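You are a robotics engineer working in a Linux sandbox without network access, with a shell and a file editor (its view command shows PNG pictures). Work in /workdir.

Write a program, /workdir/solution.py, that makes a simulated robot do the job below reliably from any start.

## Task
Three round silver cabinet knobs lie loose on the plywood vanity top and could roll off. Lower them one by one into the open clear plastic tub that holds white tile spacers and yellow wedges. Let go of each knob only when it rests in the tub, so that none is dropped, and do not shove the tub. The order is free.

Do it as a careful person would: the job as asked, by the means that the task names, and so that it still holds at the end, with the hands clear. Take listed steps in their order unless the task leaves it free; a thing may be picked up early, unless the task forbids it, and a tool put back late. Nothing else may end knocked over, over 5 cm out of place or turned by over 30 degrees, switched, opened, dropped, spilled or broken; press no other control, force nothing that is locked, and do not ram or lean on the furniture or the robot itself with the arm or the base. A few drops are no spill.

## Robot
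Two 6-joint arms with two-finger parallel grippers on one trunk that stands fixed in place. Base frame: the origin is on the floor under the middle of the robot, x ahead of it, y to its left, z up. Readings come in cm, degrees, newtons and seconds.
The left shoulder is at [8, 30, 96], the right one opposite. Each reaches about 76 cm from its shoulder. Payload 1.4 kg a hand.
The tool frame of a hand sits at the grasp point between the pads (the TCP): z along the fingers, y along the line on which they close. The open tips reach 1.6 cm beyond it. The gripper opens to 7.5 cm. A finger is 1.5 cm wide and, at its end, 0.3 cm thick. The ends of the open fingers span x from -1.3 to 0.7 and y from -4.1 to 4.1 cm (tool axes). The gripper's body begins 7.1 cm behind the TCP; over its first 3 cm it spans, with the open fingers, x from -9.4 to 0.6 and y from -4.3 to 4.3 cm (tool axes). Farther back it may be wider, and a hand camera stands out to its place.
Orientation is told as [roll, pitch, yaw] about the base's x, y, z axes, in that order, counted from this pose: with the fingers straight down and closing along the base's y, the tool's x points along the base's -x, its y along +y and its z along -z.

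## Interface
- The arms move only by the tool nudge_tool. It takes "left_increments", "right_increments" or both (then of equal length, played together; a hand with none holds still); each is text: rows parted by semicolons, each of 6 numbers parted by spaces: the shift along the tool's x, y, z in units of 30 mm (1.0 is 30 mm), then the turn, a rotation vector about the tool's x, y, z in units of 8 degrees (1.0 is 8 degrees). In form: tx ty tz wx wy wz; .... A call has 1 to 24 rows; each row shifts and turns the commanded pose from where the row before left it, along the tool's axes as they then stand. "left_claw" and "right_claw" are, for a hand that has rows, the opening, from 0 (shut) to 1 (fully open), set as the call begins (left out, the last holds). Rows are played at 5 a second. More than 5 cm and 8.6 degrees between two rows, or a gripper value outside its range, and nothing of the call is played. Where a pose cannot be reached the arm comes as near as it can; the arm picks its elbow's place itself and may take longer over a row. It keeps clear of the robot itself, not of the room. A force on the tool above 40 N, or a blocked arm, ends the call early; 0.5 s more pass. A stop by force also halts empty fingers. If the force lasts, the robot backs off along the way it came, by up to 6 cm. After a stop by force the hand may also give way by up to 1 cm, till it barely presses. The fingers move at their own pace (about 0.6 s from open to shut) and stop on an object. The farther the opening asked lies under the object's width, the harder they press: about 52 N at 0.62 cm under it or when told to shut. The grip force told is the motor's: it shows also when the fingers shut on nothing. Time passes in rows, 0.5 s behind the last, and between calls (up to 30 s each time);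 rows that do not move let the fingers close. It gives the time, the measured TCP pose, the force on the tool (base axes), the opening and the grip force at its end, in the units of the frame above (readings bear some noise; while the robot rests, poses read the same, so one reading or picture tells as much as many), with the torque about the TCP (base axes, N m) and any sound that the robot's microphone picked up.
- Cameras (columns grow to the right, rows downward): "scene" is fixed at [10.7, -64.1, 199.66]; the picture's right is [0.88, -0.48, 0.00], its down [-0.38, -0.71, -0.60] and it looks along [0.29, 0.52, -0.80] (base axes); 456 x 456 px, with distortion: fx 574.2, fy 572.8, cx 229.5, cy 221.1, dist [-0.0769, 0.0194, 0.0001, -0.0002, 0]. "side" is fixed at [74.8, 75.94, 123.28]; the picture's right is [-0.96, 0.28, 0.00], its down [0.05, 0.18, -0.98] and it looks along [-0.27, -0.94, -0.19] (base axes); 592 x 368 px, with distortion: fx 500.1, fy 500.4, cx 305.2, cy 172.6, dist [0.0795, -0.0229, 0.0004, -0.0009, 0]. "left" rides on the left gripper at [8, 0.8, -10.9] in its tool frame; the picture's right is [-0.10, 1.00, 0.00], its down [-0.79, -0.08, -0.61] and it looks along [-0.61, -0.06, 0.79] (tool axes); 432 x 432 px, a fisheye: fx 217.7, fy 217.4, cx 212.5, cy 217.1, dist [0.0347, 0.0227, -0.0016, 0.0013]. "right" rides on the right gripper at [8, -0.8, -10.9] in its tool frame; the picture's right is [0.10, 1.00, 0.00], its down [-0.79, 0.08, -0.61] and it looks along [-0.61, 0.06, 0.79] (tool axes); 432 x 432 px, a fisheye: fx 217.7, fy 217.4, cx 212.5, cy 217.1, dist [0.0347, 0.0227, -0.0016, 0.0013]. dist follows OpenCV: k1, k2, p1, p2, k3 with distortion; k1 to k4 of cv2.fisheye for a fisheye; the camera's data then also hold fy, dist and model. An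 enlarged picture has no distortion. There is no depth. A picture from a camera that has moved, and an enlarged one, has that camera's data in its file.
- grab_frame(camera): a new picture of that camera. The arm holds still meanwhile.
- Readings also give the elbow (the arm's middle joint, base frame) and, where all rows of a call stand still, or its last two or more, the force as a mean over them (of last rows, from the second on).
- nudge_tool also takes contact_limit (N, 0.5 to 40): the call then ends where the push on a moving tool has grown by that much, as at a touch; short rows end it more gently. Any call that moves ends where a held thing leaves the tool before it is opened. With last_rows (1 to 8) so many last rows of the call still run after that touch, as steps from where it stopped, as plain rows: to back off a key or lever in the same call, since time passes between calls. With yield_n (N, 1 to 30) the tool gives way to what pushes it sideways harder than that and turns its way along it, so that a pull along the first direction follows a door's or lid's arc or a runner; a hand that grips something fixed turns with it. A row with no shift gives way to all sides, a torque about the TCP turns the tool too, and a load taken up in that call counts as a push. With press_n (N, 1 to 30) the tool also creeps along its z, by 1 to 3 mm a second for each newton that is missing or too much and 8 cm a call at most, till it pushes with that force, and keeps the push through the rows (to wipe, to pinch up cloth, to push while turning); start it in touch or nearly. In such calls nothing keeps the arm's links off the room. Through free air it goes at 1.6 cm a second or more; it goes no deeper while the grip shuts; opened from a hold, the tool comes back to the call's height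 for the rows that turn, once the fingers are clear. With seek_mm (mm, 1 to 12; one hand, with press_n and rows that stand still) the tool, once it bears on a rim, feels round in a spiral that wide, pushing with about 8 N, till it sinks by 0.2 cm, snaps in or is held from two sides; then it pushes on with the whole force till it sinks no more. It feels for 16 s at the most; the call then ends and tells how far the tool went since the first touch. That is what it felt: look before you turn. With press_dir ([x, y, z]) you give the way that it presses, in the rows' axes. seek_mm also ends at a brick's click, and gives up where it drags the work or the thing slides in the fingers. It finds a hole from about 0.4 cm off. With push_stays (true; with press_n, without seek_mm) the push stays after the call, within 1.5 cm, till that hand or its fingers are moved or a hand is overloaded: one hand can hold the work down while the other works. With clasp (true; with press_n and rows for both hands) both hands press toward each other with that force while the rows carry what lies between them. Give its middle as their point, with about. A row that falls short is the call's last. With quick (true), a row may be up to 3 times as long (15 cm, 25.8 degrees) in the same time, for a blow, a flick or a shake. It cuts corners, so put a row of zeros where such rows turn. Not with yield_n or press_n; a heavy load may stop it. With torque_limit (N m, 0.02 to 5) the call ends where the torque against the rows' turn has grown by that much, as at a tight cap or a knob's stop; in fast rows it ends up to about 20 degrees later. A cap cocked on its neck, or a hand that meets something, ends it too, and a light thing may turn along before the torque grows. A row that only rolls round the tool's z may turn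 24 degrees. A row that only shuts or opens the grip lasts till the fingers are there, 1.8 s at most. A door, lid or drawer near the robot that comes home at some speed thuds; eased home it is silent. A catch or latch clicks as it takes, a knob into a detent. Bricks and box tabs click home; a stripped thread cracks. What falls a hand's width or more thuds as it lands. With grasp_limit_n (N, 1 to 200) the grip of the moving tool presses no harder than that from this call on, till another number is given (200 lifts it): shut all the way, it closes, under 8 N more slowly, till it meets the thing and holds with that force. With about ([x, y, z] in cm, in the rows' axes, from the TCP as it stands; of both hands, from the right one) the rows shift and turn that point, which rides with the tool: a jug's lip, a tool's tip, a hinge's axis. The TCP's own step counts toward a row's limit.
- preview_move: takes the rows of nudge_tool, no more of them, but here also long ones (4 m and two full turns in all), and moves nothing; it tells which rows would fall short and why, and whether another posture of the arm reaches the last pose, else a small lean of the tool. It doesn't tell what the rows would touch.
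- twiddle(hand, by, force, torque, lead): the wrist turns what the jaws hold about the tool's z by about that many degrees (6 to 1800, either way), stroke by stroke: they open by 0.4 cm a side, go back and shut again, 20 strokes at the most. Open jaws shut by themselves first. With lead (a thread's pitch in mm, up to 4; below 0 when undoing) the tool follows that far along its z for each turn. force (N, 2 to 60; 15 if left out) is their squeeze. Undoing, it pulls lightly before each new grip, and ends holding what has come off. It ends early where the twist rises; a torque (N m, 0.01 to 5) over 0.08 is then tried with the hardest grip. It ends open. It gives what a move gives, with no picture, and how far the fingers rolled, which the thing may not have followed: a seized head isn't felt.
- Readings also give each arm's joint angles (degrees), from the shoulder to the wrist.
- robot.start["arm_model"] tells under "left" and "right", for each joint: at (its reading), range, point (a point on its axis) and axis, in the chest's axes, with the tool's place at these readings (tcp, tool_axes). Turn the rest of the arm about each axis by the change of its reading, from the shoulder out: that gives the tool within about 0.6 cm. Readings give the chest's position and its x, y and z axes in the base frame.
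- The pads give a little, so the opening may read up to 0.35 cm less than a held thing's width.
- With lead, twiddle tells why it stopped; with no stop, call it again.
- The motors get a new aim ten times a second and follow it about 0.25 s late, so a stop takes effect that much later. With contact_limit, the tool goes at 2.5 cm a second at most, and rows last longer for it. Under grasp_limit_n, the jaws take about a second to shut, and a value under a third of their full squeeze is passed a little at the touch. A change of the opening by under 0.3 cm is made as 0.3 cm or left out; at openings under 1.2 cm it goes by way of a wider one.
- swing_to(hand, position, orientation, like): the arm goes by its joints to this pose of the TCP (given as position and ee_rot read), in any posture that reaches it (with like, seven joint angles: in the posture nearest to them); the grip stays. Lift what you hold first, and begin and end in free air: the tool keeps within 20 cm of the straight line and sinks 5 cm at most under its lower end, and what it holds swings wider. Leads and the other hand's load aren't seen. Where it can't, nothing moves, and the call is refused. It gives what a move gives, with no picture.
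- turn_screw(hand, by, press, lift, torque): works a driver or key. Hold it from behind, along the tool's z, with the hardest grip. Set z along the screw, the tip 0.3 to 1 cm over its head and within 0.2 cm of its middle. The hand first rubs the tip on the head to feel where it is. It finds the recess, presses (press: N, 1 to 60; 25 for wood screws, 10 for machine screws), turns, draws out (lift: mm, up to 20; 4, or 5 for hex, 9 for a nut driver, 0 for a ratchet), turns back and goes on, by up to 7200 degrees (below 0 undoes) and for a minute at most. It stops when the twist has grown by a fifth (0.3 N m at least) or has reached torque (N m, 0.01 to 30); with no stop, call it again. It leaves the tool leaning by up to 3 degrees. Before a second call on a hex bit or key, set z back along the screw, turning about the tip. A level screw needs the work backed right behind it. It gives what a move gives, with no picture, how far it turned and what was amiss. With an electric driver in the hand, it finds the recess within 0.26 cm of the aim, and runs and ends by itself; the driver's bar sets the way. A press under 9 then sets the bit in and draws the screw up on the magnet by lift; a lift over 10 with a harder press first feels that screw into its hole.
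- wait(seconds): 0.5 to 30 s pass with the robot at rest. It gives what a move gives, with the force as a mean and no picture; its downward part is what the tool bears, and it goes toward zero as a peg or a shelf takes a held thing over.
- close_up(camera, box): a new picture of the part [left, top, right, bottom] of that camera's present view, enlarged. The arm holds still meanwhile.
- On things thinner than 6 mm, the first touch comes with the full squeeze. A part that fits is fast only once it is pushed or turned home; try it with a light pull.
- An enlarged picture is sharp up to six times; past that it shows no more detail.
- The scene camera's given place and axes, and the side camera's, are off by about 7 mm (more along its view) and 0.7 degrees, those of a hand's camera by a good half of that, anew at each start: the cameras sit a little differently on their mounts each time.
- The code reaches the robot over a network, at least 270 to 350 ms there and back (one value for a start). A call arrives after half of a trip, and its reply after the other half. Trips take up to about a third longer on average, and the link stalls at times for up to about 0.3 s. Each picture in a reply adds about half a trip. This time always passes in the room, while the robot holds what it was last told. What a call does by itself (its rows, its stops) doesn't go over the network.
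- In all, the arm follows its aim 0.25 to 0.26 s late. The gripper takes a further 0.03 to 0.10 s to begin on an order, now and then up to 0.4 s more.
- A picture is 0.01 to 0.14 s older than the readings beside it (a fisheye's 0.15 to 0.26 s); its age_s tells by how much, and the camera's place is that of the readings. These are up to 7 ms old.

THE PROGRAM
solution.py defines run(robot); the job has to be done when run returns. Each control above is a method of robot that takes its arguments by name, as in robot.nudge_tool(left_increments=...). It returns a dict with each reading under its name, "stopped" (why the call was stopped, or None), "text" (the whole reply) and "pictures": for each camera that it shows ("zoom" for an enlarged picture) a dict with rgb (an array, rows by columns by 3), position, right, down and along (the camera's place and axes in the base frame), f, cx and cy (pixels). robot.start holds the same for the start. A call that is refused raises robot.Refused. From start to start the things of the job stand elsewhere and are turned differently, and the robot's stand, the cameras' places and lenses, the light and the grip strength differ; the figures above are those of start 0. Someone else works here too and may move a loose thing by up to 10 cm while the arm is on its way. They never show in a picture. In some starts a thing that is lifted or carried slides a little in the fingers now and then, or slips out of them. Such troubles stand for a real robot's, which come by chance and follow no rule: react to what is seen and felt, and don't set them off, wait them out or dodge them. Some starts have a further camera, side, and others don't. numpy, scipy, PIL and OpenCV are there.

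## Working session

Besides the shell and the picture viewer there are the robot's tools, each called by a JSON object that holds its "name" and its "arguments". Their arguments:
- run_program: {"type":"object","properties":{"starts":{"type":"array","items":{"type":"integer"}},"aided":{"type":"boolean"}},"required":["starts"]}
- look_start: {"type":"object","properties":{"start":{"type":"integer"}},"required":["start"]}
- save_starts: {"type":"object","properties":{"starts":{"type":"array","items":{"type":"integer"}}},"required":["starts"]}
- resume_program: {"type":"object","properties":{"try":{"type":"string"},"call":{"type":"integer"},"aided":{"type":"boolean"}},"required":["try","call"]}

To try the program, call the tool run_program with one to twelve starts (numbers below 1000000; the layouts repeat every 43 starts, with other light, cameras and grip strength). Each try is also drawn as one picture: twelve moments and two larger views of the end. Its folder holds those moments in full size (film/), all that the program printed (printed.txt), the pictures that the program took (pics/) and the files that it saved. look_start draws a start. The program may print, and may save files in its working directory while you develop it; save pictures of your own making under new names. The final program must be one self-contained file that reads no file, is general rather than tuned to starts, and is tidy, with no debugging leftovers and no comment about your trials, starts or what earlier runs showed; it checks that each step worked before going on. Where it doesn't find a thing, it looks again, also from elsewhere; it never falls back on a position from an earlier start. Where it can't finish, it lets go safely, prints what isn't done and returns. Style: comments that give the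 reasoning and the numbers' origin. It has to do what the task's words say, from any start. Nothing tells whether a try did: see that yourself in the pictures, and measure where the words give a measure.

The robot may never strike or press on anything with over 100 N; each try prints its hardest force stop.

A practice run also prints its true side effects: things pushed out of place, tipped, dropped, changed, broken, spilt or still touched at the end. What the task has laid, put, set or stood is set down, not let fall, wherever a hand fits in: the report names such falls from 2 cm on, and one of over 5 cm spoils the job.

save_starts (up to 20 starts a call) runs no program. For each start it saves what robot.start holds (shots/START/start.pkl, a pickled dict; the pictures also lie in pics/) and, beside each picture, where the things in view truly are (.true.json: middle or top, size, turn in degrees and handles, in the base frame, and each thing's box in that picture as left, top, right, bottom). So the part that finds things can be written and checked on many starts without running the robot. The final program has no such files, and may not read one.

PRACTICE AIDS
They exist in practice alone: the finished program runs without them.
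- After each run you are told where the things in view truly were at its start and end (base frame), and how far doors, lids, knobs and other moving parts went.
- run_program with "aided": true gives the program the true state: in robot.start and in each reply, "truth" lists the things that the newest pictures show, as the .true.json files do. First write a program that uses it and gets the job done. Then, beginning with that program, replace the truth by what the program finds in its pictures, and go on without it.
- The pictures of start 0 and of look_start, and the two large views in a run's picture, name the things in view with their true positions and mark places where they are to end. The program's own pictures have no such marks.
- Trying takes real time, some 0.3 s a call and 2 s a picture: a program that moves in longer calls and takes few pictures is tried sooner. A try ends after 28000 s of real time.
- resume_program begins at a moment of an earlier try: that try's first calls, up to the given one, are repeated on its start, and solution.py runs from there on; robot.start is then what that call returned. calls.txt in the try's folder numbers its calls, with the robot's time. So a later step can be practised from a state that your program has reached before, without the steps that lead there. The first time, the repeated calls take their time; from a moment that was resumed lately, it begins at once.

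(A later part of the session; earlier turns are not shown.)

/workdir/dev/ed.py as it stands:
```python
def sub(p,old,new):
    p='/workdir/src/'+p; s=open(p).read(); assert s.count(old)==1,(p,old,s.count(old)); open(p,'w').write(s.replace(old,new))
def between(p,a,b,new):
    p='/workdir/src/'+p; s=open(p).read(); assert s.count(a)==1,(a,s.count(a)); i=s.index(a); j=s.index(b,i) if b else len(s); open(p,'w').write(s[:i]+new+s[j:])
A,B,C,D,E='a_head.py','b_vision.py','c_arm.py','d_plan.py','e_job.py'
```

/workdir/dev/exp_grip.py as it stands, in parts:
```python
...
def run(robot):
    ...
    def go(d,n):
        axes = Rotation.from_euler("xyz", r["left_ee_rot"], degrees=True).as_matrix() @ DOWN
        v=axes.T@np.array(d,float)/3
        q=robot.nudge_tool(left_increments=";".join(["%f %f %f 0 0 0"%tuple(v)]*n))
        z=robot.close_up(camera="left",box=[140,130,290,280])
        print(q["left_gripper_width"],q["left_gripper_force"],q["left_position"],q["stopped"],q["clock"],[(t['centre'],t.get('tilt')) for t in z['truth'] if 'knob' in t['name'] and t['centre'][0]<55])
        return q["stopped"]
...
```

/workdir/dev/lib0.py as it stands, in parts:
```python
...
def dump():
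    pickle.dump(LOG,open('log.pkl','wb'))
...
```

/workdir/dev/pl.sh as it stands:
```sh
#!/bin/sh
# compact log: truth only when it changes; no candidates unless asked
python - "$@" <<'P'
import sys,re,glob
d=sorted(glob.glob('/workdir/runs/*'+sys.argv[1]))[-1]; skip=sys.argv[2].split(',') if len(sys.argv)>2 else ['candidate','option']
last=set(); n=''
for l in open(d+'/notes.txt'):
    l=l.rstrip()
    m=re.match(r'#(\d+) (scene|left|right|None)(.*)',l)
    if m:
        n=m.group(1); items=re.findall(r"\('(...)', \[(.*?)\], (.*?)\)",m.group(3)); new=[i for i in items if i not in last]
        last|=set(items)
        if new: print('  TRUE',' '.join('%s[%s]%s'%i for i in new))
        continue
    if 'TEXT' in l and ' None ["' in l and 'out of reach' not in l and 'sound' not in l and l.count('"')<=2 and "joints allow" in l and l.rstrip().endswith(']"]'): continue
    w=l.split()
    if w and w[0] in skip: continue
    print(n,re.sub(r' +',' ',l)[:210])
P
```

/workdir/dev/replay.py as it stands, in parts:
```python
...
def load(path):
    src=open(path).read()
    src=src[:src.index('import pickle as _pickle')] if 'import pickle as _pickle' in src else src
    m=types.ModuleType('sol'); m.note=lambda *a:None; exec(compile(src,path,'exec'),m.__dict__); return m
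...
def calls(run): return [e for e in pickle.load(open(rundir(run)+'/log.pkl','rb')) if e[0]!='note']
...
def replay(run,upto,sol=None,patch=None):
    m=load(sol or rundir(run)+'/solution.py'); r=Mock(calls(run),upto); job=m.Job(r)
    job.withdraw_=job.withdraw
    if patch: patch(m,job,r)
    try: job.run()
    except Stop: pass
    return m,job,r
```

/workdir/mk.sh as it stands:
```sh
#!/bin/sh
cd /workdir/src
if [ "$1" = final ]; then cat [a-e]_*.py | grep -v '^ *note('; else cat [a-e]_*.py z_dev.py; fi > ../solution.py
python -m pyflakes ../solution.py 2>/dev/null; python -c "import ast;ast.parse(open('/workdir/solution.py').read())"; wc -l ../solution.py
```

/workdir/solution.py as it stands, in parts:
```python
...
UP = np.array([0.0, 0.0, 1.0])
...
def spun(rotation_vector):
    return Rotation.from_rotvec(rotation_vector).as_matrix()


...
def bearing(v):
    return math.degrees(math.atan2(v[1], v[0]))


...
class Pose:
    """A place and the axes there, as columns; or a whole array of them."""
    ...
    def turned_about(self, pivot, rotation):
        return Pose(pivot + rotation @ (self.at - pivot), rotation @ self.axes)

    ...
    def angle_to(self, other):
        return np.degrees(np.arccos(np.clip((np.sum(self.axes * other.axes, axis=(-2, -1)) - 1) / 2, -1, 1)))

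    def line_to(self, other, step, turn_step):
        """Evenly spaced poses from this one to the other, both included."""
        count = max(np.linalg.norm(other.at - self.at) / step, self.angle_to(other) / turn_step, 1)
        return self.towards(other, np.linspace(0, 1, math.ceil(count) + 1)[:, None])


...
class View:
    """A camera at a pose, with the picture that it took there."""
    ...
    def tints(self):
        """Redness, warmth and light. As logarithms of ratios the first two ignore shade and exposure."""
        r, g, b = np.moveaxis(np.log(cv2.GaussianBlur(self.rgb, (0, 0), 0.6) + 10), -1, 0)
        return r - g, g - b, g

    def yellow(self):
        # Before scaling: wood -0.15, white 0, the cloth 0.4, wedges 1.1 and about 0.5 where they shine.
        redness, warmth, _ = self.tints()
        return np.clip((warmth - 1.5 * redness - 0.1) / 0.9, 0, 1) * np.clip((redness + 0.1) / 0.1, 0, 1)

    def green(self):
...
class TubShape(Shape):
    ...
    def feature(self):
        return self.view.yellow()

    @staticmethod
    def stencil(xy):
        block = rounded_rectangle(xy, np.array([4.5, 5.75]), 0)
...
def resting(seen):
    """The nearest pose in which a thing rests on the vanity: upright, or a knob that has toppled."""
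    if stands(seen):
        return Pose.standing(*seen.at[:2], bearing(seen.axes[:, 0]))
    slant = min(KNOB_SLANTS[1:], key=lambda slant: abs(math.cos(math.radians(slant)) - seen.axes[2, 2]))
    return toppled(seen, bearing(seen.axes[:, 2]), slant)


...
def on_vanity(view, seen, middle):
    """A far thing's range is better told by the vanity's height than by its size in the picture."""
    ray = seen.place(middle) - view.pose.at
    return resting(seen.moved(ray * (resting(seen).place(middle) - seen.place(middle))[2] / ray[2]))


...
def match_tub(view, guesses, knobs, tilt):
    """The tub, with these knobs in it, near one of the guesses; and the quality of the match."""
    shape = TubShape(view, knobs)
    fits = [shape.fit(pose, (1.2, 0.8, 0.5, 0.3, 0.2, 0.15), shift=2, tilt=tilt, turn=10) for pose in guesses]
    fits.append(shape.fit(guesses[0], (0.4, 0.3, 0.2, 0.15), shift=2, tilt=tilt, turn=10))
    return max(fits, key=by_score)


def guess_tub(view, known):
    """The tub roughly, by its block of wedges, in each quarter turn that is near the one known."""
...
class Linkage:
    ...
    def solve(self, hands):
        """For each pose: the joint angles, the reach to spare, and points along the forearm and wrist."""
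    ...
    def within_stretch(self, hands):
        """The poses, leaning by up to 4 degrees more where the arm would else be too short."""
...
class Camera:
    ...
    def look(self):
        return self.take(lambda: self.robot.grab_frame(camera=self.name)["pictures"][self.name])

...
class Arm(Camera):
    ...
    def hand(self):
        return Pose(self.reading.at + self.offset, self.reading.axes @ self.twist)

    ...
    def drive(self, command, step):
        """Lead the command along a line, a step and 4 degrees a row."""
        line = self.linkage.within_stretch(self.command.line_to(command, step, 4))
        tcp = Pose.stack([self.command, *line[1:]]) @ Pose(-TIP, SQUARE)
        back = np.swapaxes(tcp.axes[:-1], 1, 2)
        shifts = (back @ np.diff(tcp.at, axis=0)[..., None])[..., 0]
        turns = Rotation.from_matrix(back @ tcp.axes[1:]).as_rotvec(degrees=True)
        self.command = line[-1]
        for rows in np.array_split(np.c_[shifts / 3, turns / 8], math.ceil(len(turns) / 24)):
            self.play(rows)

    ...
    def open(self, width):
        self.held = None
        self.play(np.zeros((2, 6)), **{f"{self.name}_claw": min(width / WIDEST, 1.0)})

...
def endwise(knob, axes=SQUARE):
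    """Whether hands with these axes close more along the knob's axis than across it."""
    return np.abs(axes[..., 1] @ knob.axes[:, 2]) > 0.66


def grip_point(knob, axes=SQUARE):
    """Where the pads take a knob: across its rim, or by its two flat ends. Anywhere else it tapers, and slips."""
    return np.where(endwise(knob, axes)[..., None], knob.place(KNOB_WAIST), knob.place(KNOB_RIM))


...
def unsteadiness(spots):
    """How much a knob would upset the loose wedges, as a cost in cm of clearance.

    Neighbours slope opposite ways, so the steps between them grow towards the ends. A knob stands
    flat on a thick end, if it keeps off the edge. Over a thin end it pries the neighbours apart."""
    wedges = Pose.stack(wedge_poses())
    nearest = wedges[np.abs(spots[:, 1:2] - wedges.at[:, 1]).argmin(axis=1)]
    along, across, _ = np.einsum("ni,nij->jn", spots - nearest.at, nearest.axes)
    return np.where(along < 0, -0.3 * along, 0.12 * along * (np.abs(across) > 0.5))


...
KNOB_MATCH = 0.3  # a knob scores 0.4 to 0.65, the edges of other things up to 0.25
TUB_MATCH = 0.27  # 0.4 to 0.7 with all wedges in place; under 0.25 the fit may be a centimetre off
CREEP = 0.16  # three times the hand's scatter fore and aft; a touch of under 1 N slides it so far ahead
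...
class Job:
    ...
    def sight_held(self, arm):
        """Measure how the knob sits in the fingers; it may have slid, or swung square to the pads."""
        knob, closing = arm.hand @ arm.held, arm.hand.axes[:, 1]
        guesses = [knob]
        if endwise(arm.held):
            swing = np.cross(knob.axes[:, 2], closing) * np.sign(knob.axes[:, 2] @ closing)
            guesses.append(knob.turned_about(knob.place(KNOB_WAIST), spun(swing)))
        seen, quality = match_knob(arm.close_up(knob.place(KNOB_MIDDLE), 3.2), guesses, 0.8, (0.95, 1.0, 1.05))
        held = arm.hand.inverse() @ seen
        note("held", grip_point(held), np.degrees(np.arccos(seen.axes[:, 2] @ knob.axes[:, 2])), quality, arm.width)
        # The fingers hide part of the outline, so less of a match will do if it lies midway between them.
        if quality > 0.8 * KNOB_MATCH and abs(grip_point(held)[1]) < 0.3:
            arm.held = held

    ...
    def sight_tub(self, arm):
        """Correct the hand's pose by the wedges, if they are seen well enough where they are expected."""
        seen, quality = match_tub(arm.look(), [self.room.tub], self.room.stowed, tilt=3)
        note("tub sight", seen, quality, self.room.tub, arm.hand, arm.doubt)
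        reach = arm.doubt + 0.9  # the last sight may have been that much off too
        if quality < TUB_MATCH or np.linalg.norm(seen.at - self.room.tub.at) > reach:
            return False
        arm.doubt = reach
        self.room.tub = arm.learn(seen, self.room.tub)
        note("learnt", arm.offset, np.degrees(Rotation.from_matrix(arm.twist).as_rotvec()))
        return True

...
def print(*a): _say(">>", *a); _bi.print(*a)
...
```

```bash
cd /workdir/dev; cat ts_eval.py; cat ts_collect.py; cat sc2.py; cat replay.py; ls ../shots | wc -l; ls ../shots | tr '\n' ' '
```

```text
from replay import *
m=load('/workdir/solution.py'); R=pickle.load(open('/tmp/ts.pkl','rb')); P=lambda p:m.Pose(*p)
def truth(e):
    T=e['truth']; tub=[t for t in T if 'tub' in t['name']]; ks=[t for t in T if 'knob' in t['name']]
    if not tub or not ks: return None
    k=max(ks,key=lambda t:t['centre'][2]); 
    if k['centre'][2]<95: return None
    g=m.bearing(P(e['guess']).axes[:,0]); yaw=tub[0]['yaw']; yaw+=90*round((g-yaw)/90)
    return m.Pose.standing(*tub[0]['centre'][:2],yaw),np.array(k['centre']),k['tilt']
def err(e,seen):
    """error of the held knob's place in the tub's frame after learn(), in (ahead, left, up) of the hand; slant; yaw error"""
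    tub,k,tilt=truth(e); hand=P(e['hand']); held=P(e['held'])
    up=m.spun(0.8*np.cross(seen.axes[:,2],m.UP)); s=seen.turned_about(hand.at,up); hand2=hand.turned_about(hand.at,up)
    flat=m.Pose(s.at,m.turned('Z',m.bearing(s.axes[:,0])))
    d=flat.local((hand2@held).place(m.KNOB_WAIST))-tub.local(k)
    d=d@flat.axes.T@m.turned('Z',m.bearing(hand.axes[:,2]))
    return d,np.degrees(np.arccos(seen.axes[2,2])),(m.bearing(s.axes[:,0])-m.bearing(tub.axes[:,0])+180)%360-180
R=[e for e in R if e['truth'] and truth(e)]
if __name__=='__main__':
    rows=[]
    for e in R:
        d,sl,yw=err(e,P(e['seen'])); d0,_,_=err(e,P(e['guess']))
        rows.append((e['q'],e['doubt'],sl,yw,*d,np.linalg.norm(d0),np.linalg.norm(P(e['seen']).at-P(e['guess']).at),len(e['knobs']),e['ok']))
        if (np.linalg.norm(d)>0.75 and e['ok']) or (sl>3.5): print(e['run'],e['n'],e['arm'][0],'q%.2f doubt%.1f slant%.1f yaw%.1f'%rows[-1][:4],'err',d,'before',d0,'n',len(e['knobs']),e['ok'])
    A=np.array(rows,float); print(len(A)); ok=A[:,-1]>0
    print('ok',ok.mean(),'mean',A[ok,4:7].mean(0),'sd',A[ok,4:7].std(0))
    for lo,hi in ((0,.05),(.05,1.2),(1.2,9)):
        s=ok&(A[:,1]>=lo)&(A[:,1]<hi); print('doubt',lo,hi,s.sum(),'slant pct',np.percentile(A[s,2],[50,90,97,100]),'err',np.percentile(np.linalg.norm(A[s,4:7],axis=1),[50,90,97,100]),'before',np.percentile(A[s,7],[50,90,97,100]),'shift',np.percentile(A[s,8],[50,90,97,100]))
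    import itertools
    for k,g in itertools.groupby(sorted(zip(R,rows),key=lambda x:(x[0]['run'],x[0]['arm'])),key=lambda x:(x[0]['run'],x[0]['arm'])):
        y=[r[3] for e,r in g if e['ok']]
        if y: print(k[0],k[1][0],'yaw %.1f sd %.1f n%d'%(np.mean(y),np.std(y),len(y)),end=' | ')
"""collect hand-camera tub sights with a held knob"""
from replay import *
import io,contextlib
from multiprocessing import Pool
def one(d):
    run=d.split('/')[-1]; out=[]
    def patch(m,job,r):
        st=job.sight_tub; mt=m.match_tub; cur={}
        def f(view,guesses,knobs,tilt):
            res=mt(view,guesses,knobs,tilt); cur['x']=(view,guesses,knobs,res); return res
        m.match_tub=f
        def g(arm):
            doubt,off,tw=arm.doubt,arm.offset.copy(),arm.twist.copy(); P=lambda p:(p.at.copy(),p.axes.copy())
            ok=st(arm); view,guesses,knobs,res=cur['x']
            if arm.held is not None:
                hand=view.pose@arm.mount.inverse()
                out.append(dict(run=run,n=r.n,arm=arm.name,pic=view.picture,pose=P(view.pose),guess=P(guesses[0]),knobs=[P(k) for k in knobs],hand=P(hand),held=P(arm.held),doubt=doubt,offset=off,twist=tw,truth=r.L[r.n][2].get('truth'),truth0=r.L[0][2].get('truth'),ok=ok,seen=P(res[0]),q=res[1]))
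            return ok
        job.sight_tub=g
    try:
        with contextlib.redirect_stdout(io.StringIO()): replay(run,10**6,patch=patch)
    except Exception as e: print(run,'ERR',repr(e)[:100])
    return out
ds=[d for p in sys.argv[1:] for d in sorted(glob.glob('/workdir/runs/%s_*'%p))]
with Pool(os.cpu_count()) as p: R=sum(p.map(one,ds,1),[])
pickle.dump(R,open('/tmp/ts.pkl','wb')); print(len(R))
from lib import *
import scipy.linalg as sl
R=pickle.load(open('sc1.pkl','rb'))
def cur(a,n):
    s=(np.degrees(np.arctan2(n[:,1],n[:,0]))//30%6).astype(int)
    return np.sort(np.bincount(s,a,6)/np.maximum(np.bincount(s,minlength=6),1))[:3].mean()
def eig(a,n): return sl.eigh((n.T*a)@n,n.T@n,eigvals_only=True)[0]
F=dict(cur=cur,mean=lambda a,n:a.mean(),avg=lambda a,n:(cur(a,n)+a.mean())/2,eig=eig,ce=lambda a,n:(cur(a,n)+eig(a,n))/2,
   c2m=lambda a,n:(2*cur(a,n)+a.mean())/3)
for name,f in F.items():
    up,ly,fa=[],[],[]
    for run,n,cam,g,T,H,eye in R:
        sc=[f(a,nn) for _,_,a,nn in H]; b=int(np.argmax(sc)); at,ax=H[b][:2]; mid=at+1.25*ax[:,2]
        ray=unit(mid-eye)
        t=min(T,key=lambda t:np.linalg.norm(np.cross(t['centre']-eye,ray))) if T else None
        d=np.linalg.norm(np.cross(t['centre']-eye,ray)) if t else 99
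        if d<(3 if cam=='scene' else 5):
            if t['centre'][2]>92: continue
            ok=abs(np.degrees(np.arccos(ax[2,2]))-t['tilt'])<30
            (up if t['tilt']<30 else ly).append((round(sc[b],2),run[:3]+run[9:],n,cam[0],'' if ok else 'WRONG'))
        else: fa.append((round(sc[b],2),run[:3]+run[9:],n,cam[0]))
    P=lambda L:' '.join('%.2f(%s)'%(x[0],','.join(map(str,x[1:]))) for x in L)
    print('==',name,len(up),len(ly),len(fa)); print(' up ',P(sorted(up)[:7])); print(' ly ',P(sorted(ly)[:8])); print(' fa ',P(sorted(fa)[::-1][:8]))
"""replay(run, upto, sol=None): run a solution against the logged replies; returns (module, job, frames) when call upto+1 is asked or hook fires"""
import pickle, glob, types, sys, os, numpy as np
np.set_printoptions(precision=2, suppress=True, linewidth=200)
class Stop(BaseException): pass
def load(path):
    src=open(path).read()
    src=src[:src.index('import pickle as _pickle')] if 'import pickle as _pickle' in src else src
    m=types.ModuleType('sol'); m.note=lambda *a:None; exec(compile(src,path,'exec'),m.__dict__); return m
def rundir(run): return sorted(glob.glob('/workdir/runs/*'+run))[-1]
def calls(run): return [e for e in pickle.load(open(rundir(run)+'/log.pkl','rb')) if e[0]!='note']
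class Mock:
    class Refused(Exception): pass
    def __init__(s,L,upto): s.L,s.n,s.upto,s.start=L,0,upto,L[0][2]
    def __getattr__(s,name):
        def call(**kw):
            if s.n>=s.upto or s.n+1>=len(s.L): raise Stop
            s.n+=1; assert s.L[s.n][0]==name,(s.n,name,s.L[s.n][0]); return s.L[s.n][2]
        return call
def replay(run,upto,sol=None,patch=None):
    m=load(sol or rundir(run)+'/solution.py'); r=Mock(calls(run),upto); job=m.Job(r)
    job.withdraw_=job.withdraw
    if patch: patch(m,job,r)
    try: job.run()
    except Stop: pass
    return m,job,r
20
0 1 10 11 12 13 14 15 16 17 18 19 2 3 4 5 6 7 8 9 
```

```bash
cd /workdir/dev; export OMP_NUM_THREADS=1; cat > sc3.py <<'E'
"""scene-camera tub fits under two features"""
from replay import *
import warnings; warnings.simplefilter('ignore')
m=load('/workdir/solution.py'); Base=m.TubShape
def make(lo,span):
    class T(Base):
        def feature(s):
            redness,warmth,_=s.view.tints()
            return np.clip((warmth-1.5*redness-lo)/span,0,1)*np.clip((redness+0.1)/0.1,0,1)
    return T
rows=[]
for d in sorted(glob.glob('/workdir/runs/02[1-8]_*')+glob.glob('/workdir/runs/032_*')):
    try: L=pickle.load(open(d+'/log.pkl','rb'))
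    except Exception: continue
    view=None; knobs=[]; first=True
    for i,e in enumerate(L):
        if e[0]=='grab_frame' and e[1]['camera']=='scene': view=m.View(e[2]['pictures']['scene'])
        if e[0]=='note' and e[1]=='tub' and e[2][0]=='scene' and L[i-1][0]=='close_up':
            r=L[i-1][2]; T=r.get('truth')
            if not T: continue
            t=[x for x in T if 'tub' in x['name']][0]
            near=m.View(r['pictures']['zoom']); g=m.guess_tub(view,None)
            inn=sum(1 for x in T if 'knob' in x['name'] and x['centre'][2]>92)
            out=[]
            for lo,span in ((0.1,0.9),(-0.1,0.5)):
                m.TubShape=make(lo,span)
                tub,q=m.match_tub(near,g,[],0.7); tub=m.on_vanity(near,tub,Base.middle)
                out.append((q,*(tub.at[:2]-t['centre'][:2]),(m.bearing(tub.axes[:,0])-t['yaw']+180)%360-180))
            if first or inn==2: print(d[14:],inn,np.array(out[0]),np.array(out[1]),flush=True)
            rows.append((inn,*out[0],*out[1])); first=False
A=np.array(rows); pickle.dump(A,open('/tmp/sc3.pkl','wb'))
for n in range(4):
    s=A[:,0]==n; print(n,s.sum(),'q',np.percentile(A[s,1],[0,10,50,100]),np.percentile(A[s,5],[0,10,50,100]),'diff',(A[s,6:8]-A[s,2:4]).mean(0),(A[s,6:8]-A[s,2:4]).std(0))
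E
time python sc3.py
```

```text
021_start0 0 [ 0.53  0.51 -1.97 -0.2 ] [ 0.65  0.51 -1.94 -0.16]
021_start0 2 [ 0.21  1.4  -0.26 99.75] [ 0.28  0.72 -1.68 -1.72]
021_start14 0 [ 0.47  0.3  -0.98  0.13] [ 0.71  0.34 -1.    0.28]
021_start14 2 [ 0.26  0.62 -1.12  4.37] [ 0.54  0.33 -0.99  0.26]
021_start14 2 [ 0.26  0.62 -1.1   4.34] [ 0.54  0.33 -0.99  0.26]
021_start14 2 [ 0.25  0.6  -1.07  3.79] [ 0.54  0.33 -0.99  0.26]
021_start14 2 [ 0.26  0.63 -1.12  4.4 ] [ 0.54  0.34 -0.99  0.28]
021_start14 2 [ 0.25  0.62 -1.11  4.31] [ 0.54  0.33 -0.99  0.25]
021_start14 2 [ 0.26  0.61 -1.09  4.08] [ 0.54  0.33 -0.99  0.26]
021_start14 2 [ 0.26  0.6  -1.08  3.87] [ 0.55  0.33 -0.99  0.26]
021_start14 2 [ 0.26  0.61 -1.09  4.04] [ 0.54  0.33 -0.99  0.25]
021_start16 0 [ 0.67  0.1   1.46 -0.58] [ 0.72  0.1   1.46 -0.7 ]
021_start16 2 [   0.18    0.12    1.99 -174.51] [   0.21    0.06    1.83 -173.96]
021_start19 0 [ 0.39  0.75 -1.47  0.4 ] [ 0.52  0.73 -1.46  0.17]
021_start19 2 [   0.14    2.16   -1.6  -179.3 ] [ 0.28  1.44 -1.68 -2.2 ]
021_start6 0 [ 0.68 -0.13  0.69  0.15] [ 0.74 -0.15  0.71  0.1 ]
021_start6 2 [ 0.45 -0.07  0.69 -0.05] [ 0.55 -0.07  0.72  0.02]
021_start6 2 [ 0.45 -0.07  0.7  -0.06] [ 0.55 -0.07  0.72  0.02]
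021_start6 2 [ 0.44 -0.07  0.69 -0.1 ] [ 0.57 -0.06  0.72  0.02]
021_start6 2 [ 0.44 -0.07  0.7  -0.02] [ 0.56 -0.07  0.72  0.04]
021_start9 0 [ 0.57  1.18 -1.86  0.52] [ 0.73  1.2  -1.87  0.43]
021_start9 2 [ 0.44  1.2  -1.91  0.36] [ 0.57  1.22 -1.89  0.25]
025_start14 3 [ 0.26  0.6  -1.07  3.92] [ 0.55  0.34 -0.99  0.3 ]
026_start14 0 [ 0.48  0.3  -0.98  0.13] [ 0.71  0.34 -1.    0.28]
026_start14 2 [ 0.35  0.28 -0.96  0.11] [ 0.56  0.32 -0.99  0.17]
026_start19 0 [ 0.4   0.75 -1.46  0.39] [ 0.52  0.73 -1.46  0.17]
026_start19 2 [ 0.35  0.73 -1.4   1.42] [ 0.45  0.78 -1.44  0.91]
026_start5 0 [0.65 1.48 1.36 0.49] [0.75 1.49 1.36 0.54]
026_start5 2 [0.28 1.58 1.38 1.34] [  0.17   1.31   1.97 165.29]
026_start9 0 [ 0.57  1.18 -1.86  0.51] [ 0.73  1.2  -1.87  0.43]
026_start9 2 [ 0.37  1.25 -1.94  0.15] [ 0.56  1.24 -1.82 -0.39]
027_start1 0 [ 0.59 -0.84  0.76  0.17] [ 0.58 -0.86  0.67  0.18]
027_start1 2 [ 0.42 -0.75  0.86  0.28] [ 0.42 -0.77  0.8   0.05]
027_start10 0 [ 0.44 -0.29 -1.3   0.63] [ 0.64 -0.31 -1.33  0.41]
027_start2 0 [ 0.38 -1.19  0.59  0.46] [ 0.66 -1.06  0.55  0.35]
027_start2 2 [ 0.21 -0.82 -0.1  -0.16] [ 0.31 -0.77 -0.07 -0.24]
027_start3 0 [0.66 0.28 0.15 0.69] [0.75 0.29 0.13 0.71]
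027_start3 2 [0.28 0.27 0.24 2.08] [0.28 0.29 0.24 2.4 ]
027_start4 0 [ 0.59  0.42 -0.22  0.35] [ 0.69  0.43 -0.23  0.49]
027_start4 2 [ 0.43  0.47 -0.21  0.25] [ 0.58  0.48 -0.23  0.24]
027_start8 0 [ 0.58 -1.26  2.2   0.95] [ 0.66 -1.24  2.21  0.7 ]
027_start8 2 [ 0.45 -1.26  2.16  0.9 ] [ 0.55 -1.24  2.19  0.74]
028_start11 0 [ 0.43 -1.87  1.54  0.54] [ 0.62 -1.82  1.48  0.12]
028_start11 2 [ 0.22 -1.82  1.53  0.87] [ 0.38 -1.81  1.47  0.21]
028_start12 0 [ 0.57 -1.04  0.06 -0.45] [ 0.72 -1.03  0.03 -0.3 ]
028_start12 2 [ 0.39 -0.91  0.01 -0.23] [ 0.5  -0.9  -0.04 -0.15]
028_start13 0 [ 0.56  0.46  0.93 -0.22] [ 0.65  0.47  0.91 -0.24]
028_start13 2 [ 0.45  0.47  0.94 -0.18] [ 0.56  0.46  0.93 -0.19]
028_start13 2 [ 0.45  0.47  0.94 -0.17] [ 0.56  0.46  0.93 -0.19]
028_start15 0 [ 0.49 -0.56  1.6   0.39] [ 0.6  -0.54  1.55  0.21]
028_start15 2 [ 0.3  -0.42  1.8   1.26] [ 0.32 -0.36  1.62  1.83]
028_start17 0 [ 0.53  1.44 -0.03 -0.15] [ 0.64  1.44 -0.01 -0.25]
028_start17 2 [ 0.4   1.45 -0.01 -0.24] [ 0.51  1.46  0.   -0.29]
028_start18 0 [ 0.63  0.81 -0.95 -0.19] [ 0.72  0.81 -0.98 -0.14]
028_start18 2 [ 0.34  0.73 -2.35  0.58] [ 0.37  0.29 -1.21  0.56]
028_start18 2 [ 0.34  0.73 -2.34  0.57] [ 0.37  0.29 -1.21  0.55]
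032_start43 0 [ 0.5  -0.86  0.34 -0.47] [ 0.7  -0.86  0.31 -0.04]
032_start43 2 [  0.16  -0.34   0.11 177.32] [  0.2   -0.37   0.09 177.68]
032_start48 0 [0.56 0.16 0.43 0.82] [0.74 0.16 0.43 0.85]
032_start48 2 [ 0.27  0.37  0.18 -0.87] [0.29 0.51 0.96 1.4 ]
032_start48 2 [0.22 0.29 0.29 0.39] [0.28 0.28 0.28 0.8 ]
032_start52 0 [ 0.54 -0.18 -0.7   0.1 ] [ 0.69 -0.16 -0.73  0.3 ]
032_start52 2 [ 0.2   1.52 -1.56 93.45] [ 0.29 -0.13 -0.91  0.71]
032_start55 0 [ 0.61  0.18  0.06 -0.03] [0.76 0.19 0.04 0.18]
032_start55 2 [ 0.29  0.33  0.05 -0.25] [ 0.35  0.33  0.01 -0.18]
032_start57 0 [0.55 0.95 0.4  0.07] [ 0.71  0.95  0.41 -0.02]
032_start57 2 [0.42 0.97 0.44 0.59] [0.53 0.97 0.45 0.33]
032_start57 2 [0.44 0.97 0.44 0.71] [0.52 0.97 0.44 0.32]
032_start57 2 [0.44 0.96 0.44 0.62] [0.52 0.96 0.45 0.33]
032_start62 0 [ 0.46 -0.61 -0.43 -0.29] [ 0.61 -0.58 -0.47 -0.83]
032_start62 2 [ 0.39 -0.53 -0.44 -0.25] [ 0.51 -0.48 -0.49 -0.74]
0 61 q [0.38 0.41 0.56 0.68] [0.51 0.52 0.71 0.76] diff [ 0.01 -0.01] [0.03 0.02]
1 51 q [0.16 0.27 0.42 0.66] [0.17 0.35 0.55 0.73] diff [-0.09  0.13] [0.2  0.35]
2 42 q [0.14 0.21 0.32 0.45] [0.17 0.28 0.52 0.58] diff [-0.15  0.08] [0.31 0.38]
3 27 q [0.13 0.15 0.24 0.39] [0.15 0.22 0.32 0.55] diff [-0.11 -0.05] [0.29 0.34]
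real	1m33.755s
user	1m31.615s
sys	0m1.201s
```

```bash
cd /workdir/dev; export OMP_NUM_THREADS=1; cat a3.py; cat mkexp.py; cat exp_run.py; cat jl.py | head -30; sed -n 292,306p ../runs/032_start48/calls.txt | cut -c1-400
```

```text
from replay import *
run=sys.argv[1]; L=calls(run)
for a,b in zip(sys.argv[2::2],sys.argv[3::2]):
  for n in range(int(a),int(b)+1):
    e=L[n]; r=e[2]
    if e[0]=='nudge_tool':
        s='left' if 'left_increments' in e[1] else 'right'
        print(n,r['clock'],len(e[1][s+'_increments'].split(';')),r[s+'_position'],r[s+'_ee_rot'],'w',r[s+'_gripper_width'],'g',r[s+'_gripper_force'],r[s+'_force'],(r['stopped'] or '')[:40],[t['centre']+[t['tilt']] for t in r.get('truth',[]) if 'knob' in t['name']])
    else: print(n,e[0])
  print()
"""mkexp.py RUN CALL expfile: build a solution.py that resumes at CALL with the job state of a replay (dev only)"""
from replay import *
import base64,glob
run,upto,exp=sys.argv[1],int(sys.argv[2]),sys.argv[3]
state={}
def patch(m,job,r):
    def snap():
        P=lambda p:None if p is None else (p.at.tolist(),p.axes.tolist())
        if 'room' in state: return
        state['room']=dict(tub=P(job.room.tub),box=P(job.room.box),loose=[P(k) for k in job.room.loose],stowed=[P(k) for k in job.room.stowed])
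        state['arms']=[dict(reading=P(a.reading),command=P(last[a.name]),mount=P(a.mount),held=P(a.held),offset=a.offset.tolist(),twist=a.twist.tolist(),doubt=a.doubt,width=a.width) for a in job.arms]
    last={a.name:a.command for a in job.arms}
    for arm in job.arms:
        def wrap(arm=arm,play=arm.play):
            def f(rows,**o):
                try: play(rows,**o)
                except Stop: snap(); raise
                except Exception: last[arm.name]=arm.command; raise
                last[arm.name]=arm.command
            return f
        arm.play=wrap()
    for c in job.arms+[job.scene]:
        for nm in ('look','close_up'):
            def wrap(g=getattr(c,nm)):
                def f(*a):
                    try: return g(*a)
                    except Stop: snap(); raise
                return f
            setattr(c,nm,wrap())
m,job,r=replay(run,upto,patch=patch)
start=dict(r.start); start.pop('truth',None); start['pictures']={k:{**v,'rgb':np.zeros_like(v['rgb'])} for k,v in start['pictures'].items()}
import zlib
blob=base64.b64encode(zlib.compress(pickle.dumps((start,state)))).decode()
src=''.join(open(f).read() for f in sorted(glob.glob('/workdir/src/[a-e]_*.py')))
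src+='''
def restore(robot):
    import pickle,base64,zlib
    start,state=pickle.loads(zlib.decompress(base64.b64decode("%s")))
    robot.start=start; job=Job(robot); P=lambda p:None if p is None else Pose(*p); R=state['room']
    job.room.tub,job.room.box=P(R['tub']),P(R['box']); job.room.loose=[P(k) for k in R['loose']]; job.room.stowed=[P(k) for k in R['stowed']]
    for a,s in zip(job.arms,state['arms']):
        a.reading,a.command,a.mount,a.held=[P(s[k]) for k in ('reading','command','mount','held')]
        a.offset,a.twist,a.doubt,a.width=np.array(s['offset']),np.array(s['twist']),s['doubt'],s['width']
    return job
'''%blob
src+=open(exp).read()+open('/workdir/src/z_dev.py').read()
open('/workdir/solution.py','w').write(src); print(len(blob),state['room'].keys())


def run(robot):
    restore(robot).run()
from replay import *
def trace(run,upto=10**6):
    out=[]
    def patch(m,job,r):
        for arm in job.arms:
            def wrap(arm=arm,play=arm.play):
                def f(rows,**o):
                    cmd=arm.command
                    play(rows,**o)
                    rep=r.L[r.n][2]; q=np.array(rep[arm.name+'_joint angles'])[[0,1,3,4,5,6]]
                    qc,sp,_=arm.linkage.solve(m.Pose.stack([cmd,arm.reading]))
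                    out.append((r.n,arm.name,cmd.at.copy(),arm.reading.at.copy(),qc[0],q,qc[1],sp[0],arm.held is not None,arm.hand.at[2],o))
                return f
            arm.play=wrap()
    replay(run,upto,patch=patch); return out
if __name__=='__main__':
    a,b=int(sys.argv[2]),int(sys.argv[3]); prev=None
    for n,name,c,p,qc,q,qr,sp,held,z,o in trace(sys.argv[1],b):
        if n>=a and prev: print(n,'dcz %5.2f dz %5.2f'%(c[2]-prev[0][2],p[2]-prev[1][2]),'spare %.1f'%sp,'dqc',(qc-prev[2])[:5],'dq',(qr-prev[3])[:5],'lead',(qc-qr)[:5])
        prev=c,p,qc,qr
292 377.8 s nudge_tool
293 379.0 s nudge_tool
294 380.0 s nudge_tool
295 381.4 s nudge_tool
296 383.8 s nudge_tool
297 384.1 s close_up
298 384.5 s close_up
299 386.6 s close_up
300 388.9 s nudge_tool
301 392.4 s nudge_tool
302 396.0 s nudge_tool
303 396.3 s grab_frame
304 396.9 s close_up
305 397.7 s close_up
306 398.3 s close_up
```

```bash
cd /workdir/dev; ./pl.sh 032_start48 candidate,lower,ways,task | tail -42
```

```text
255  sight left <[50.44 23.72 89.12] yaw0 ax[-2. 0.9]> 0.58 <[49.2 23.58 95.81] h-9 t48.7>
255  pick left <[50.18 23.81 89.6 ] h-8 t40.0> 2.50
257  sight left <[50.34 24.1 89.52] yaw0 ax[-3.5 1.3]> 0.61 <[50.23 23.64 92.68] h-8 t43.7>
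262  sight left <[50.06 24.01 89.55] yaw0 ax[-0.9 0.4]> 0.56 <[50.34 24.06 91.38] h-8 t42.2>
266  sight left <[50.05 23.91 89.62] yaw0 ax[-0.9 -0. ]> 0.48 <[49.83 24.01 89.77] h-8 t40.1>
266  rim [-0.34 -0.07 -0.04] [-0.15 0.1 0.16] [ 0.13 -0. -0.76]
266  shut 2.98
266  shut 2.92
  TRUE cab[49.9, 23.6, 92.4]2
270  held [-0.25 -0. -0.1 ] 0.49 0.38 2.92
270  drop [-3.75 3.2 3.26] <[63.51 -2.7 93.38] h-37 t56.5> <[ 63.39 -2.64 100.92] h-37 t63.2> 0.14
270  via left <[ 51.07 12.19 102.92] h-37 t63.2>
270  via left <[ 56.96 2.13 100.92] h-37 t63.2>
  TRUE cab[55.7, 1.8, 102.6]23
275  held [-0.23 -0. -0.11] 0.31 0.37 2.90
276  tub sight <[61.32 2.03 89.6 ] yaw157 ax[ 2. -0.2]> 0.19 <[61.16 1.73 89.6 ] yaw158 ax[0. 0.]> <[ 56.85 2.07 101.25] h-37 t63.0> 1.50
277  stayed 13.75 0.00
277  drop [-3.75 3.2 3.26] <[63.52 -2.71 93.39] h-37 t56.5> <[ 63.4 -2.64 100.93] h-37 t63.2> 0.14
277  via left <[ 63.4 -2.64 100.93] h-37 t63.2>
  TRUE cab[62.0, -2.8, 103.5]24
  TRUE cab[61.8, -2.7, 102.7]23
  TRUE cab[61.8, -2.7, 102.6]23
281  tub sight <[61.68 1.78 89.51] yaw158 ax[-0.2 0.8]> 0.20 <[61.16 1.73 89.6 ] yaw158 ax[0. 0.]> <[ 63.04 -2.48 101.35] h-37 t63.1> 1.50
281  drop [-3.75 3.2 3.26] <[63.52 -2.71 93.39] h-37 t56.5> <[ 63.4 -2.64 100.93] h-37 t63.2> 0.14
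  TRUE cab[62.2, -3.0, 99.6]20
284  tub sight <[62.72 1.15 89.28] yaw155 ax[-0.3 -0.7]> 0.30 <[61.16 1.73 89.6 ] yaw158 ax[0. 0.]> <[63.42 -2.76 98.5 ] h-37 t60.3> 1.50
284  learnt [-1.78 0.68 1.72] [ 2.18 -5.3 -4. ]
  TRUE cab[63.8, -3.9, 98.8]22
286  tub sight <[61.91 1.48 88.98] yaw154 ax[-0.1 0.1]> 0.08 <[61.16 1.73 89.6 ] yaw155 ax[0. 0.]> <[63.47 -2.9 96.41] h-37 t59.8> 0.00
  TRUE cab[63.1, -3.5, 96.8]19
  TRUE cab[63.1, -3.5, 96.6]19
289  held [-0.21 -0.01 -0.13] 0.03 0.32 2.90
  TRUE cab[63.1, 0.4, 93.3]7 cab[66.6, 4.3, 93.0]20 cab[63.5, -3.8, 94.0]7
298  stowed <[63.79 -3.02 93.63] yaw-29 ax[-15.3 11.4]> <[63.4 -2.68 93.07] yaw0 ax[-6.8 2.9]> 0.50
299  look 0
299  via left <[ 52.59 10.35 101.9 ] h-37 t63.9>
299  via left <[18. 50.79 96.1 ] h60 t5.0>
  TRUE cab[61.7, 0.9, 93.3]7 cle[59.2, 2.4, 93.5]157.0 cab[65.0, 4.7, 93.0]20 cab[61.6, -3.1, 94.0]7
304  box <[ 48.75 -14.25 89.6 ] yaw95 ax[0. 0.]> 0.74
305  tub scene <[59.91 2.98 89.6 ] yaw163 ax[0. 0.]> 0.23
305  stayed 18.00 0.00
306 >> 3 of 3 knobs were set down in the tub.
```

```bash
cd /workdir/dev; export OMP_NUM_THREADS=1; cat > e40.py <<'E'
from ed import *
sub(B,'''    def yellow(self):
        # Before scaling: wood -0.15, white 0, the cloth 0.4, wedges 1.1 and about 0.5 where they shine.
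        redness, warmth, _ = self.tints()
        return np.clip((warmth - 1.5 * redness - 0.1) / 0.9, 0, 1) * np.clip((redness + 0.1) / 0.1, 0, 1)
''','''    def yellow(self, low=0.1, high=1.0):
        # Before scaling: wood -0.15, white 0, the cloth 0.4, wedges 1.1 and about 0.5 where they shine.
        redness, warmth, _ = self.tints()
        return np.clip((warmth - 1.5 * redness - low) / (high - low), 0, 1) * np.clip((redness + 0.1) / 0.1, 0, 1)
''')
sub(B,'''        return self.view.yellow()

    @staticmethod
    def stencil''','''        # With the scale ending below the wedges' palest parts, gloss and the tub's wall shift no edge.
        return self.view.yellow(-0.1, 0.4)

    @staticmethod
    def stencil''')
sub(E,'''TUB_MATCH = 0.27  # 0.4 to 0.7 with all wedges in place; under 0.25 the fit may be a centimetre off''',
'''TUB_MATCH = 0.3  # 0.5 to 0.75 with all wedges in place; under 0.25 the fit may be a centimetre off''')
sub(E,'''        seen, quality = match_tub(arm.look(), [self.room.tub], self.room.stowed, tilt=3)
''','''        slant = 1.5 + arm.doubt  # the hand's slant is off by about a degree more for each cm of doubt
        seen, quality = match_tub(arm.look(), [self.room.tub], self.room.stowed, slant)
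''')
sub(E,'''        if quality < TUB_MATCH or np.linalg.norm(seen.at - self.room.tub.at) > reach:
            return False
''','''        likely = np.linalg.norm(seen.at - self.room.tub.at) < reach and seen.angle_to(resting(seen)) < 2.5 * slant
        if quality < TUB_MATCH or not likely:
            return False
''')
sub(C,'''        """Lead the command along a line, a step and 4 degrees a row."""
        line = self.linkage.within_stretch(self.command.line_to(command, step, 4))
''','''        """Lead the command along a line, by a step and 4 degrees a row at most.

        Near full stretch a step swings the elbow so far that the joints' unequal lags would take the
        hand off the line, so there the rows are shorter: 3 degrees of the elbow count as a centimetre."""
        fine = self.linkage.within_stretch(self.command.line_to(command, step / 8, 4 / 8))
        bends = np.abs(np.diff(self.linkage.solve(fine)[0][:, 2]))
        progress = np.r_[0, np.cumsum(np.maximum(bends / (3 * step), 1 / 8))]
        line = fine[np.unique(np.searchsorted(progress, np.linspace(0, progress[-1], math.ceil(progress[-1]) + 1)))]
''')
sub(D,'''    return np.where(along < 0, -0.3 * along, 0.12 * along * (np.abs(across) > 0.5))''',
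'''    return np.maximum(-0.3 * along, 0) + 0.1 * along**2 * (np.abs(across) > 0.5)''')
E
python e40.py; cd ..; ./mk.sh; cd dev; cat > x8.py <<'E'
from replay import *
L=calls('032_start48')
m=load('/workdir/solution.py')
m0,job,r=replay('032_start48',299)
for n in (296,300,301):
    e=L[n]; rows=np.array([[float(x) for x in row.split()] for row in e[1]['left_increments'].split(';')]); print(n,len(rows),e[2]['left_position'],e[2]['left_ee_rot'],e[2]['left_joint angles'],e[2]['left_force'])
    print(rows[:3])
E
python x8.py
```

```text
1690 ../solution.py
Setback: the grip was too poor to carry the knob.
Setback: a knob slipped out of the fingers.
Setback: the grip was too poor to carry the knob.
296 7 [64.53, -3.0, 99.76] [10.5, -58.4, -46.4] [28.9, 57.6, 0.0, 33.0, 30.5, 85.5, -9.1] [10.8, -5.8, 1.9]
[[-0.24  0.02 -0.2  -0.02 -0.11  0.01]
 [-0.25  0.02 -0.19 -0.02 -0.11  0.01]
 [-0.25  0.02 -0.19 -0.02 -0.11  0.01]]
300 6 [53.36, 9.77, 102.19] [11.3, -59.8, -47.0] [20.5, 13.2, 0.0, 99.1, 7.9, 78.3, -13.3] [1.9, -2.3, -1.6]
[[ 0.4   0.21 -0.86 -0.   -0.    0.  ]
 [ 0.4   0.21 -0.86 -0.   -0.    0.  ]
 [ 0.4   0.21 -0.86 -0.   -0.    0.  ]]
301 14 [36.87, 30.08, 99.62] [-10.4, -30.8, 13.9] [-4.2, -11.8, 0.0, 114.7, 45.1, 84.7, 8.4] [-1.4, -1.5, -1.0]
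[[ 0.37  0.12 -0.48 -0.21  0.23 -0.38]
 [ 0.38  0.16 -0.46 -0.21  0.23 -0.38]
 [ 0.39  0.19 -0.45 -0.21  0.23 -0.38]]
```

```bash
cd /workdir/dev; export OMP_NUM_THREADS=1; cat > e41.py <<'E'
from ed import *
sub(C,"3 degrees of the elbow count as a centimetre","2 degrees of the elbow count as a centimetre")
sub(C,"bends / (3 * step)","bends / (2 * step)")
sub(E,'''        guesses = [knob]
        if endwise(arm.held):
''','''        # It can roll between the pads, or about the line along which they hold its rim.
        swings = [0.3 * side * axis for axis in (closing, np.cross(closing, UP)) for side in (1, -1)]
        guesses = [knob] + [knob.turned_about(grip_point(knob, arm.hand.axes), spun(swing)) for swing in swings]
        if endwise(arm.held):
''')
E
python e41.py; cd ..; ./mk.sh; cd dev; cat > x9.py <<'E'
from replay import *
import io,contextlib
new=load('/workdir/solution.py')
for run,upto in [(r,int(u)) for r,u in zip(sys.argv[1::2],sys.argv[2::2])]:
  def patch(m,job,r):
    old=job.sight_held
    def f(arm):
        held0=arm.held; got={}
        cu=arm.close_up
        def g(*a): got['v']=cu(*a); return got['v']
        arm.close_up=g; notes=[]; m.note=lambda *a:notes.append(a)
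        old(arm); del arm.close_up; m.note=lambda *a:None
        class A: pass
        a=A(); P=lambda p:new.Pose(p.at,p.axes); a.hand=P(arm.hand); a.held=P(held0); a.width=arm.width; a.close_up=lambda *x:new.View(got['v'].picture,P(got['v'].pose))
        new.note=lambda *x:notes.append(x)
        new.Job.sight_held(None,a)
        T=r.L[r.n][2].get('truth',[]); k=[t for t in T if 'knob' in t['name']]; k=max(k,key=lambda t:t['centre'][2]) if k else {}
        tl=lambda h:np.degrees(np.arccos((a.hand@P(h)).axes[2,2]))
        print(run,r.n,'w%.2f'%arm.width,'true tilt',k.get('tilt'),'| old',notes[0][1],'%.1f q%.2f tilt %.0f'%(*notes[0][2:4],tl(arm.held)),'| new',notes[1][1],'%.1f q%.2f tilt %.0f'%(*notes[1][2:4],tl(a.held)),file=sys.stderr)
    job.sight_held=f
  with contextlib.redirect_stdout(io.StringIO()): replay(run,upto,patch=patch)
E
python x9.py 032_start55 400 032_start48 400
```

```text
1692 ../solution.py032_start55 42 w2.99 true tilt 1 | old [-0.33 -0.   -0.12] 0.4 q0.27 tilt 0 | new [-0.33 -0.   -0.12] 0.4 q0.26 tilt 0
032_start55 48 w2.99 true tilt 12 | old [-0.34 -0.01 -0.1 ] 0.4 q0.36 tilt 12 | new [-0.34 -0.01 -0.1 ] 0.3 q0.36 tilt 12
032_start55 57 w2.66 true tilt 22 | old [-0.39 -0.13  0.28] 0.6 q0.17 tilt 8 | new [-0.35 -0.01  0.65] 18.2 q0.38 tilt 22
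032_start55 73 w2.66 true tilt 24 | old [-0.5  -0.73  1.07] 2.0 q0.19 tilt 14 | new [-0.33 -0.01  0.64] 18.0 q0.31 tilt 24
032_start55 82 w2.66 true tilt 21 | old [ 0.32  0.68 -0.37] 2.0 q0.20 tilt 10 | new [-0.32 -0.01  0.61] 18.1 q0.42 tilt 21
032_start55 98 w2.66 true tilt 21 | old [ 0.47  0.55 -0.52] 0.5 q0.24 tilt 20 | new [-0.25 -0.    0.53] 18.2 q0.34 tilt 19
032_start55 107 w2.66 true tilt 20 | old [-0.35 -0.12  0.42] 1.9 q0.14 tilt 15 | new [-0.3 -0.   0.6] 18.1 q0.46 tilt 21
032_start55 178 w2.99 true tilt 7 | old [-0.2   0.01 -0.2 ] 0.3 q0.48 tilt 2 | new [-0.2   0.01 -0.2 ] 0.2 q0.48 tilt 2
032_start55 181 w2.99 true tilt 22 | old [-0.21  0.   -0.16] 0.4 q0.44 tilt 22 | new [-0.21  0.   -0.17] 0.5 q0.44 tilt 22
032_start55 192 w2.99 true tilt 18 | old [-0.21 -0.01 -0.17] 0.1 q0.40 tilt 18 | new [-0.2  -0.01 -0.17] 0.1 q0.40 tilt 18
032_start55 235 w2.90 true tilt 7 | old [-0.26  0.   -0.15] 0.2 q0.41 tilt 2 | new [-0.26  0.   -0.15] 0.2 q0.41 tilt 2
032_start55 239 w2.90 true tilt 8 | old [-0.23  0.01 -0.19] 0.3 q0.39 tilt 8 | new [-0.23  0.01 -0.19] 0.3 q0.39 tilt 8
032_start55 248 w2.88 true tilt 5 | old [-0.24  0.01 -0.16] 0.3 q0.41 tilt 6 | new [-0.24  0.01 -0.16] 0.3 q0.41 tilt 6
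032_start48 38 w2.88 true tilt 2 | old [ 0.08 -0.04 -0.41] 0.5 q0.45 tilt 2 | new [ 0.08 -0.04 -0.41] 0.4 q0.45 tilt 2
032_start48 80 w3.00 true tilt 2 | old [-0.21  0.01 -0.14] 0.2 q0.37 tilt 2 | new [-0.21  0.01 -0.14] 0.1 q0.37 tilt 2
032_start48 118 w3.02 true tilt 3 | old [-0.2   0.01 -0.17] 0.3 q0.45 tilt 3 | new [-0.2   0.01 -0.17] 0.3 q0.45 tilt 3
032_start48 121 w3.02 true tilt 13 | old [-0.15  0.01 -0.24] 0.1 q0.33 tilt 13 | new [-0.15  0.01 -0.24] 0.1 q0.32 tilt 13
032_start48 132 w3.02 true tilt 11 | old [-0.16  0.01 -0.24] 0.4 q0.31 tilt 13 | new [-0.1   0.03 -0.76] 17.7 q0.31 tilt 31
032_start48 175 w2.83 true tilt 7 | old [-0.27  0.01 -0.06] 1.5 q0.35 tilt 3 | new [-0.27  0.01 -0.06] 1.5 q0.35 tilt 3
032_start48 179 w2.83 true tilt 17 | old [-0.27  0.01 -0.04] 0.1 q0.33 tilt 17 | new [-0.27  0.02 -0.05] 0.0 q0.33 tilt 17
032_start48 189 w2.83 true tilt 20 | old [-0.26  0.02 -0.07] 0.1 q0.26 tilt 22 | new [-0.26  0.02 -0.07] 0.2 q0.26 tilt 22
032_start48 233 w2.85 true tilt 7 | old [ 0.05 -0.03 -0.39] 0.2 q0.40 tilt 2 | new [ 0.06 -0.03 -0.4 ] 0.2 q0.41 tilt 2
032_start48 270 w2.92 true tilt 7 | old [-0.25 -0.   -0.1 ] 0.5 q0.38 tilt 2 | new [-0.25 -0.   -0.11] 0.5 q0.38 tilt 2
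032_start48 275 w2.90 true tilt 23 | old [-0.23 -0.   -0.11] 0.3 q0.37 tilt 24 | new [-0.23 -0.   -0.12] 0.3 q0.37 tilt 24
032_start48 289 w2.90 true tilt 19 | old [-0.21 -0.01 -0.13] 0.0 q0.32 tilt 20 | new [-0.19 -0.01 -0.15] 0.2 q0.32 tilt 20
```

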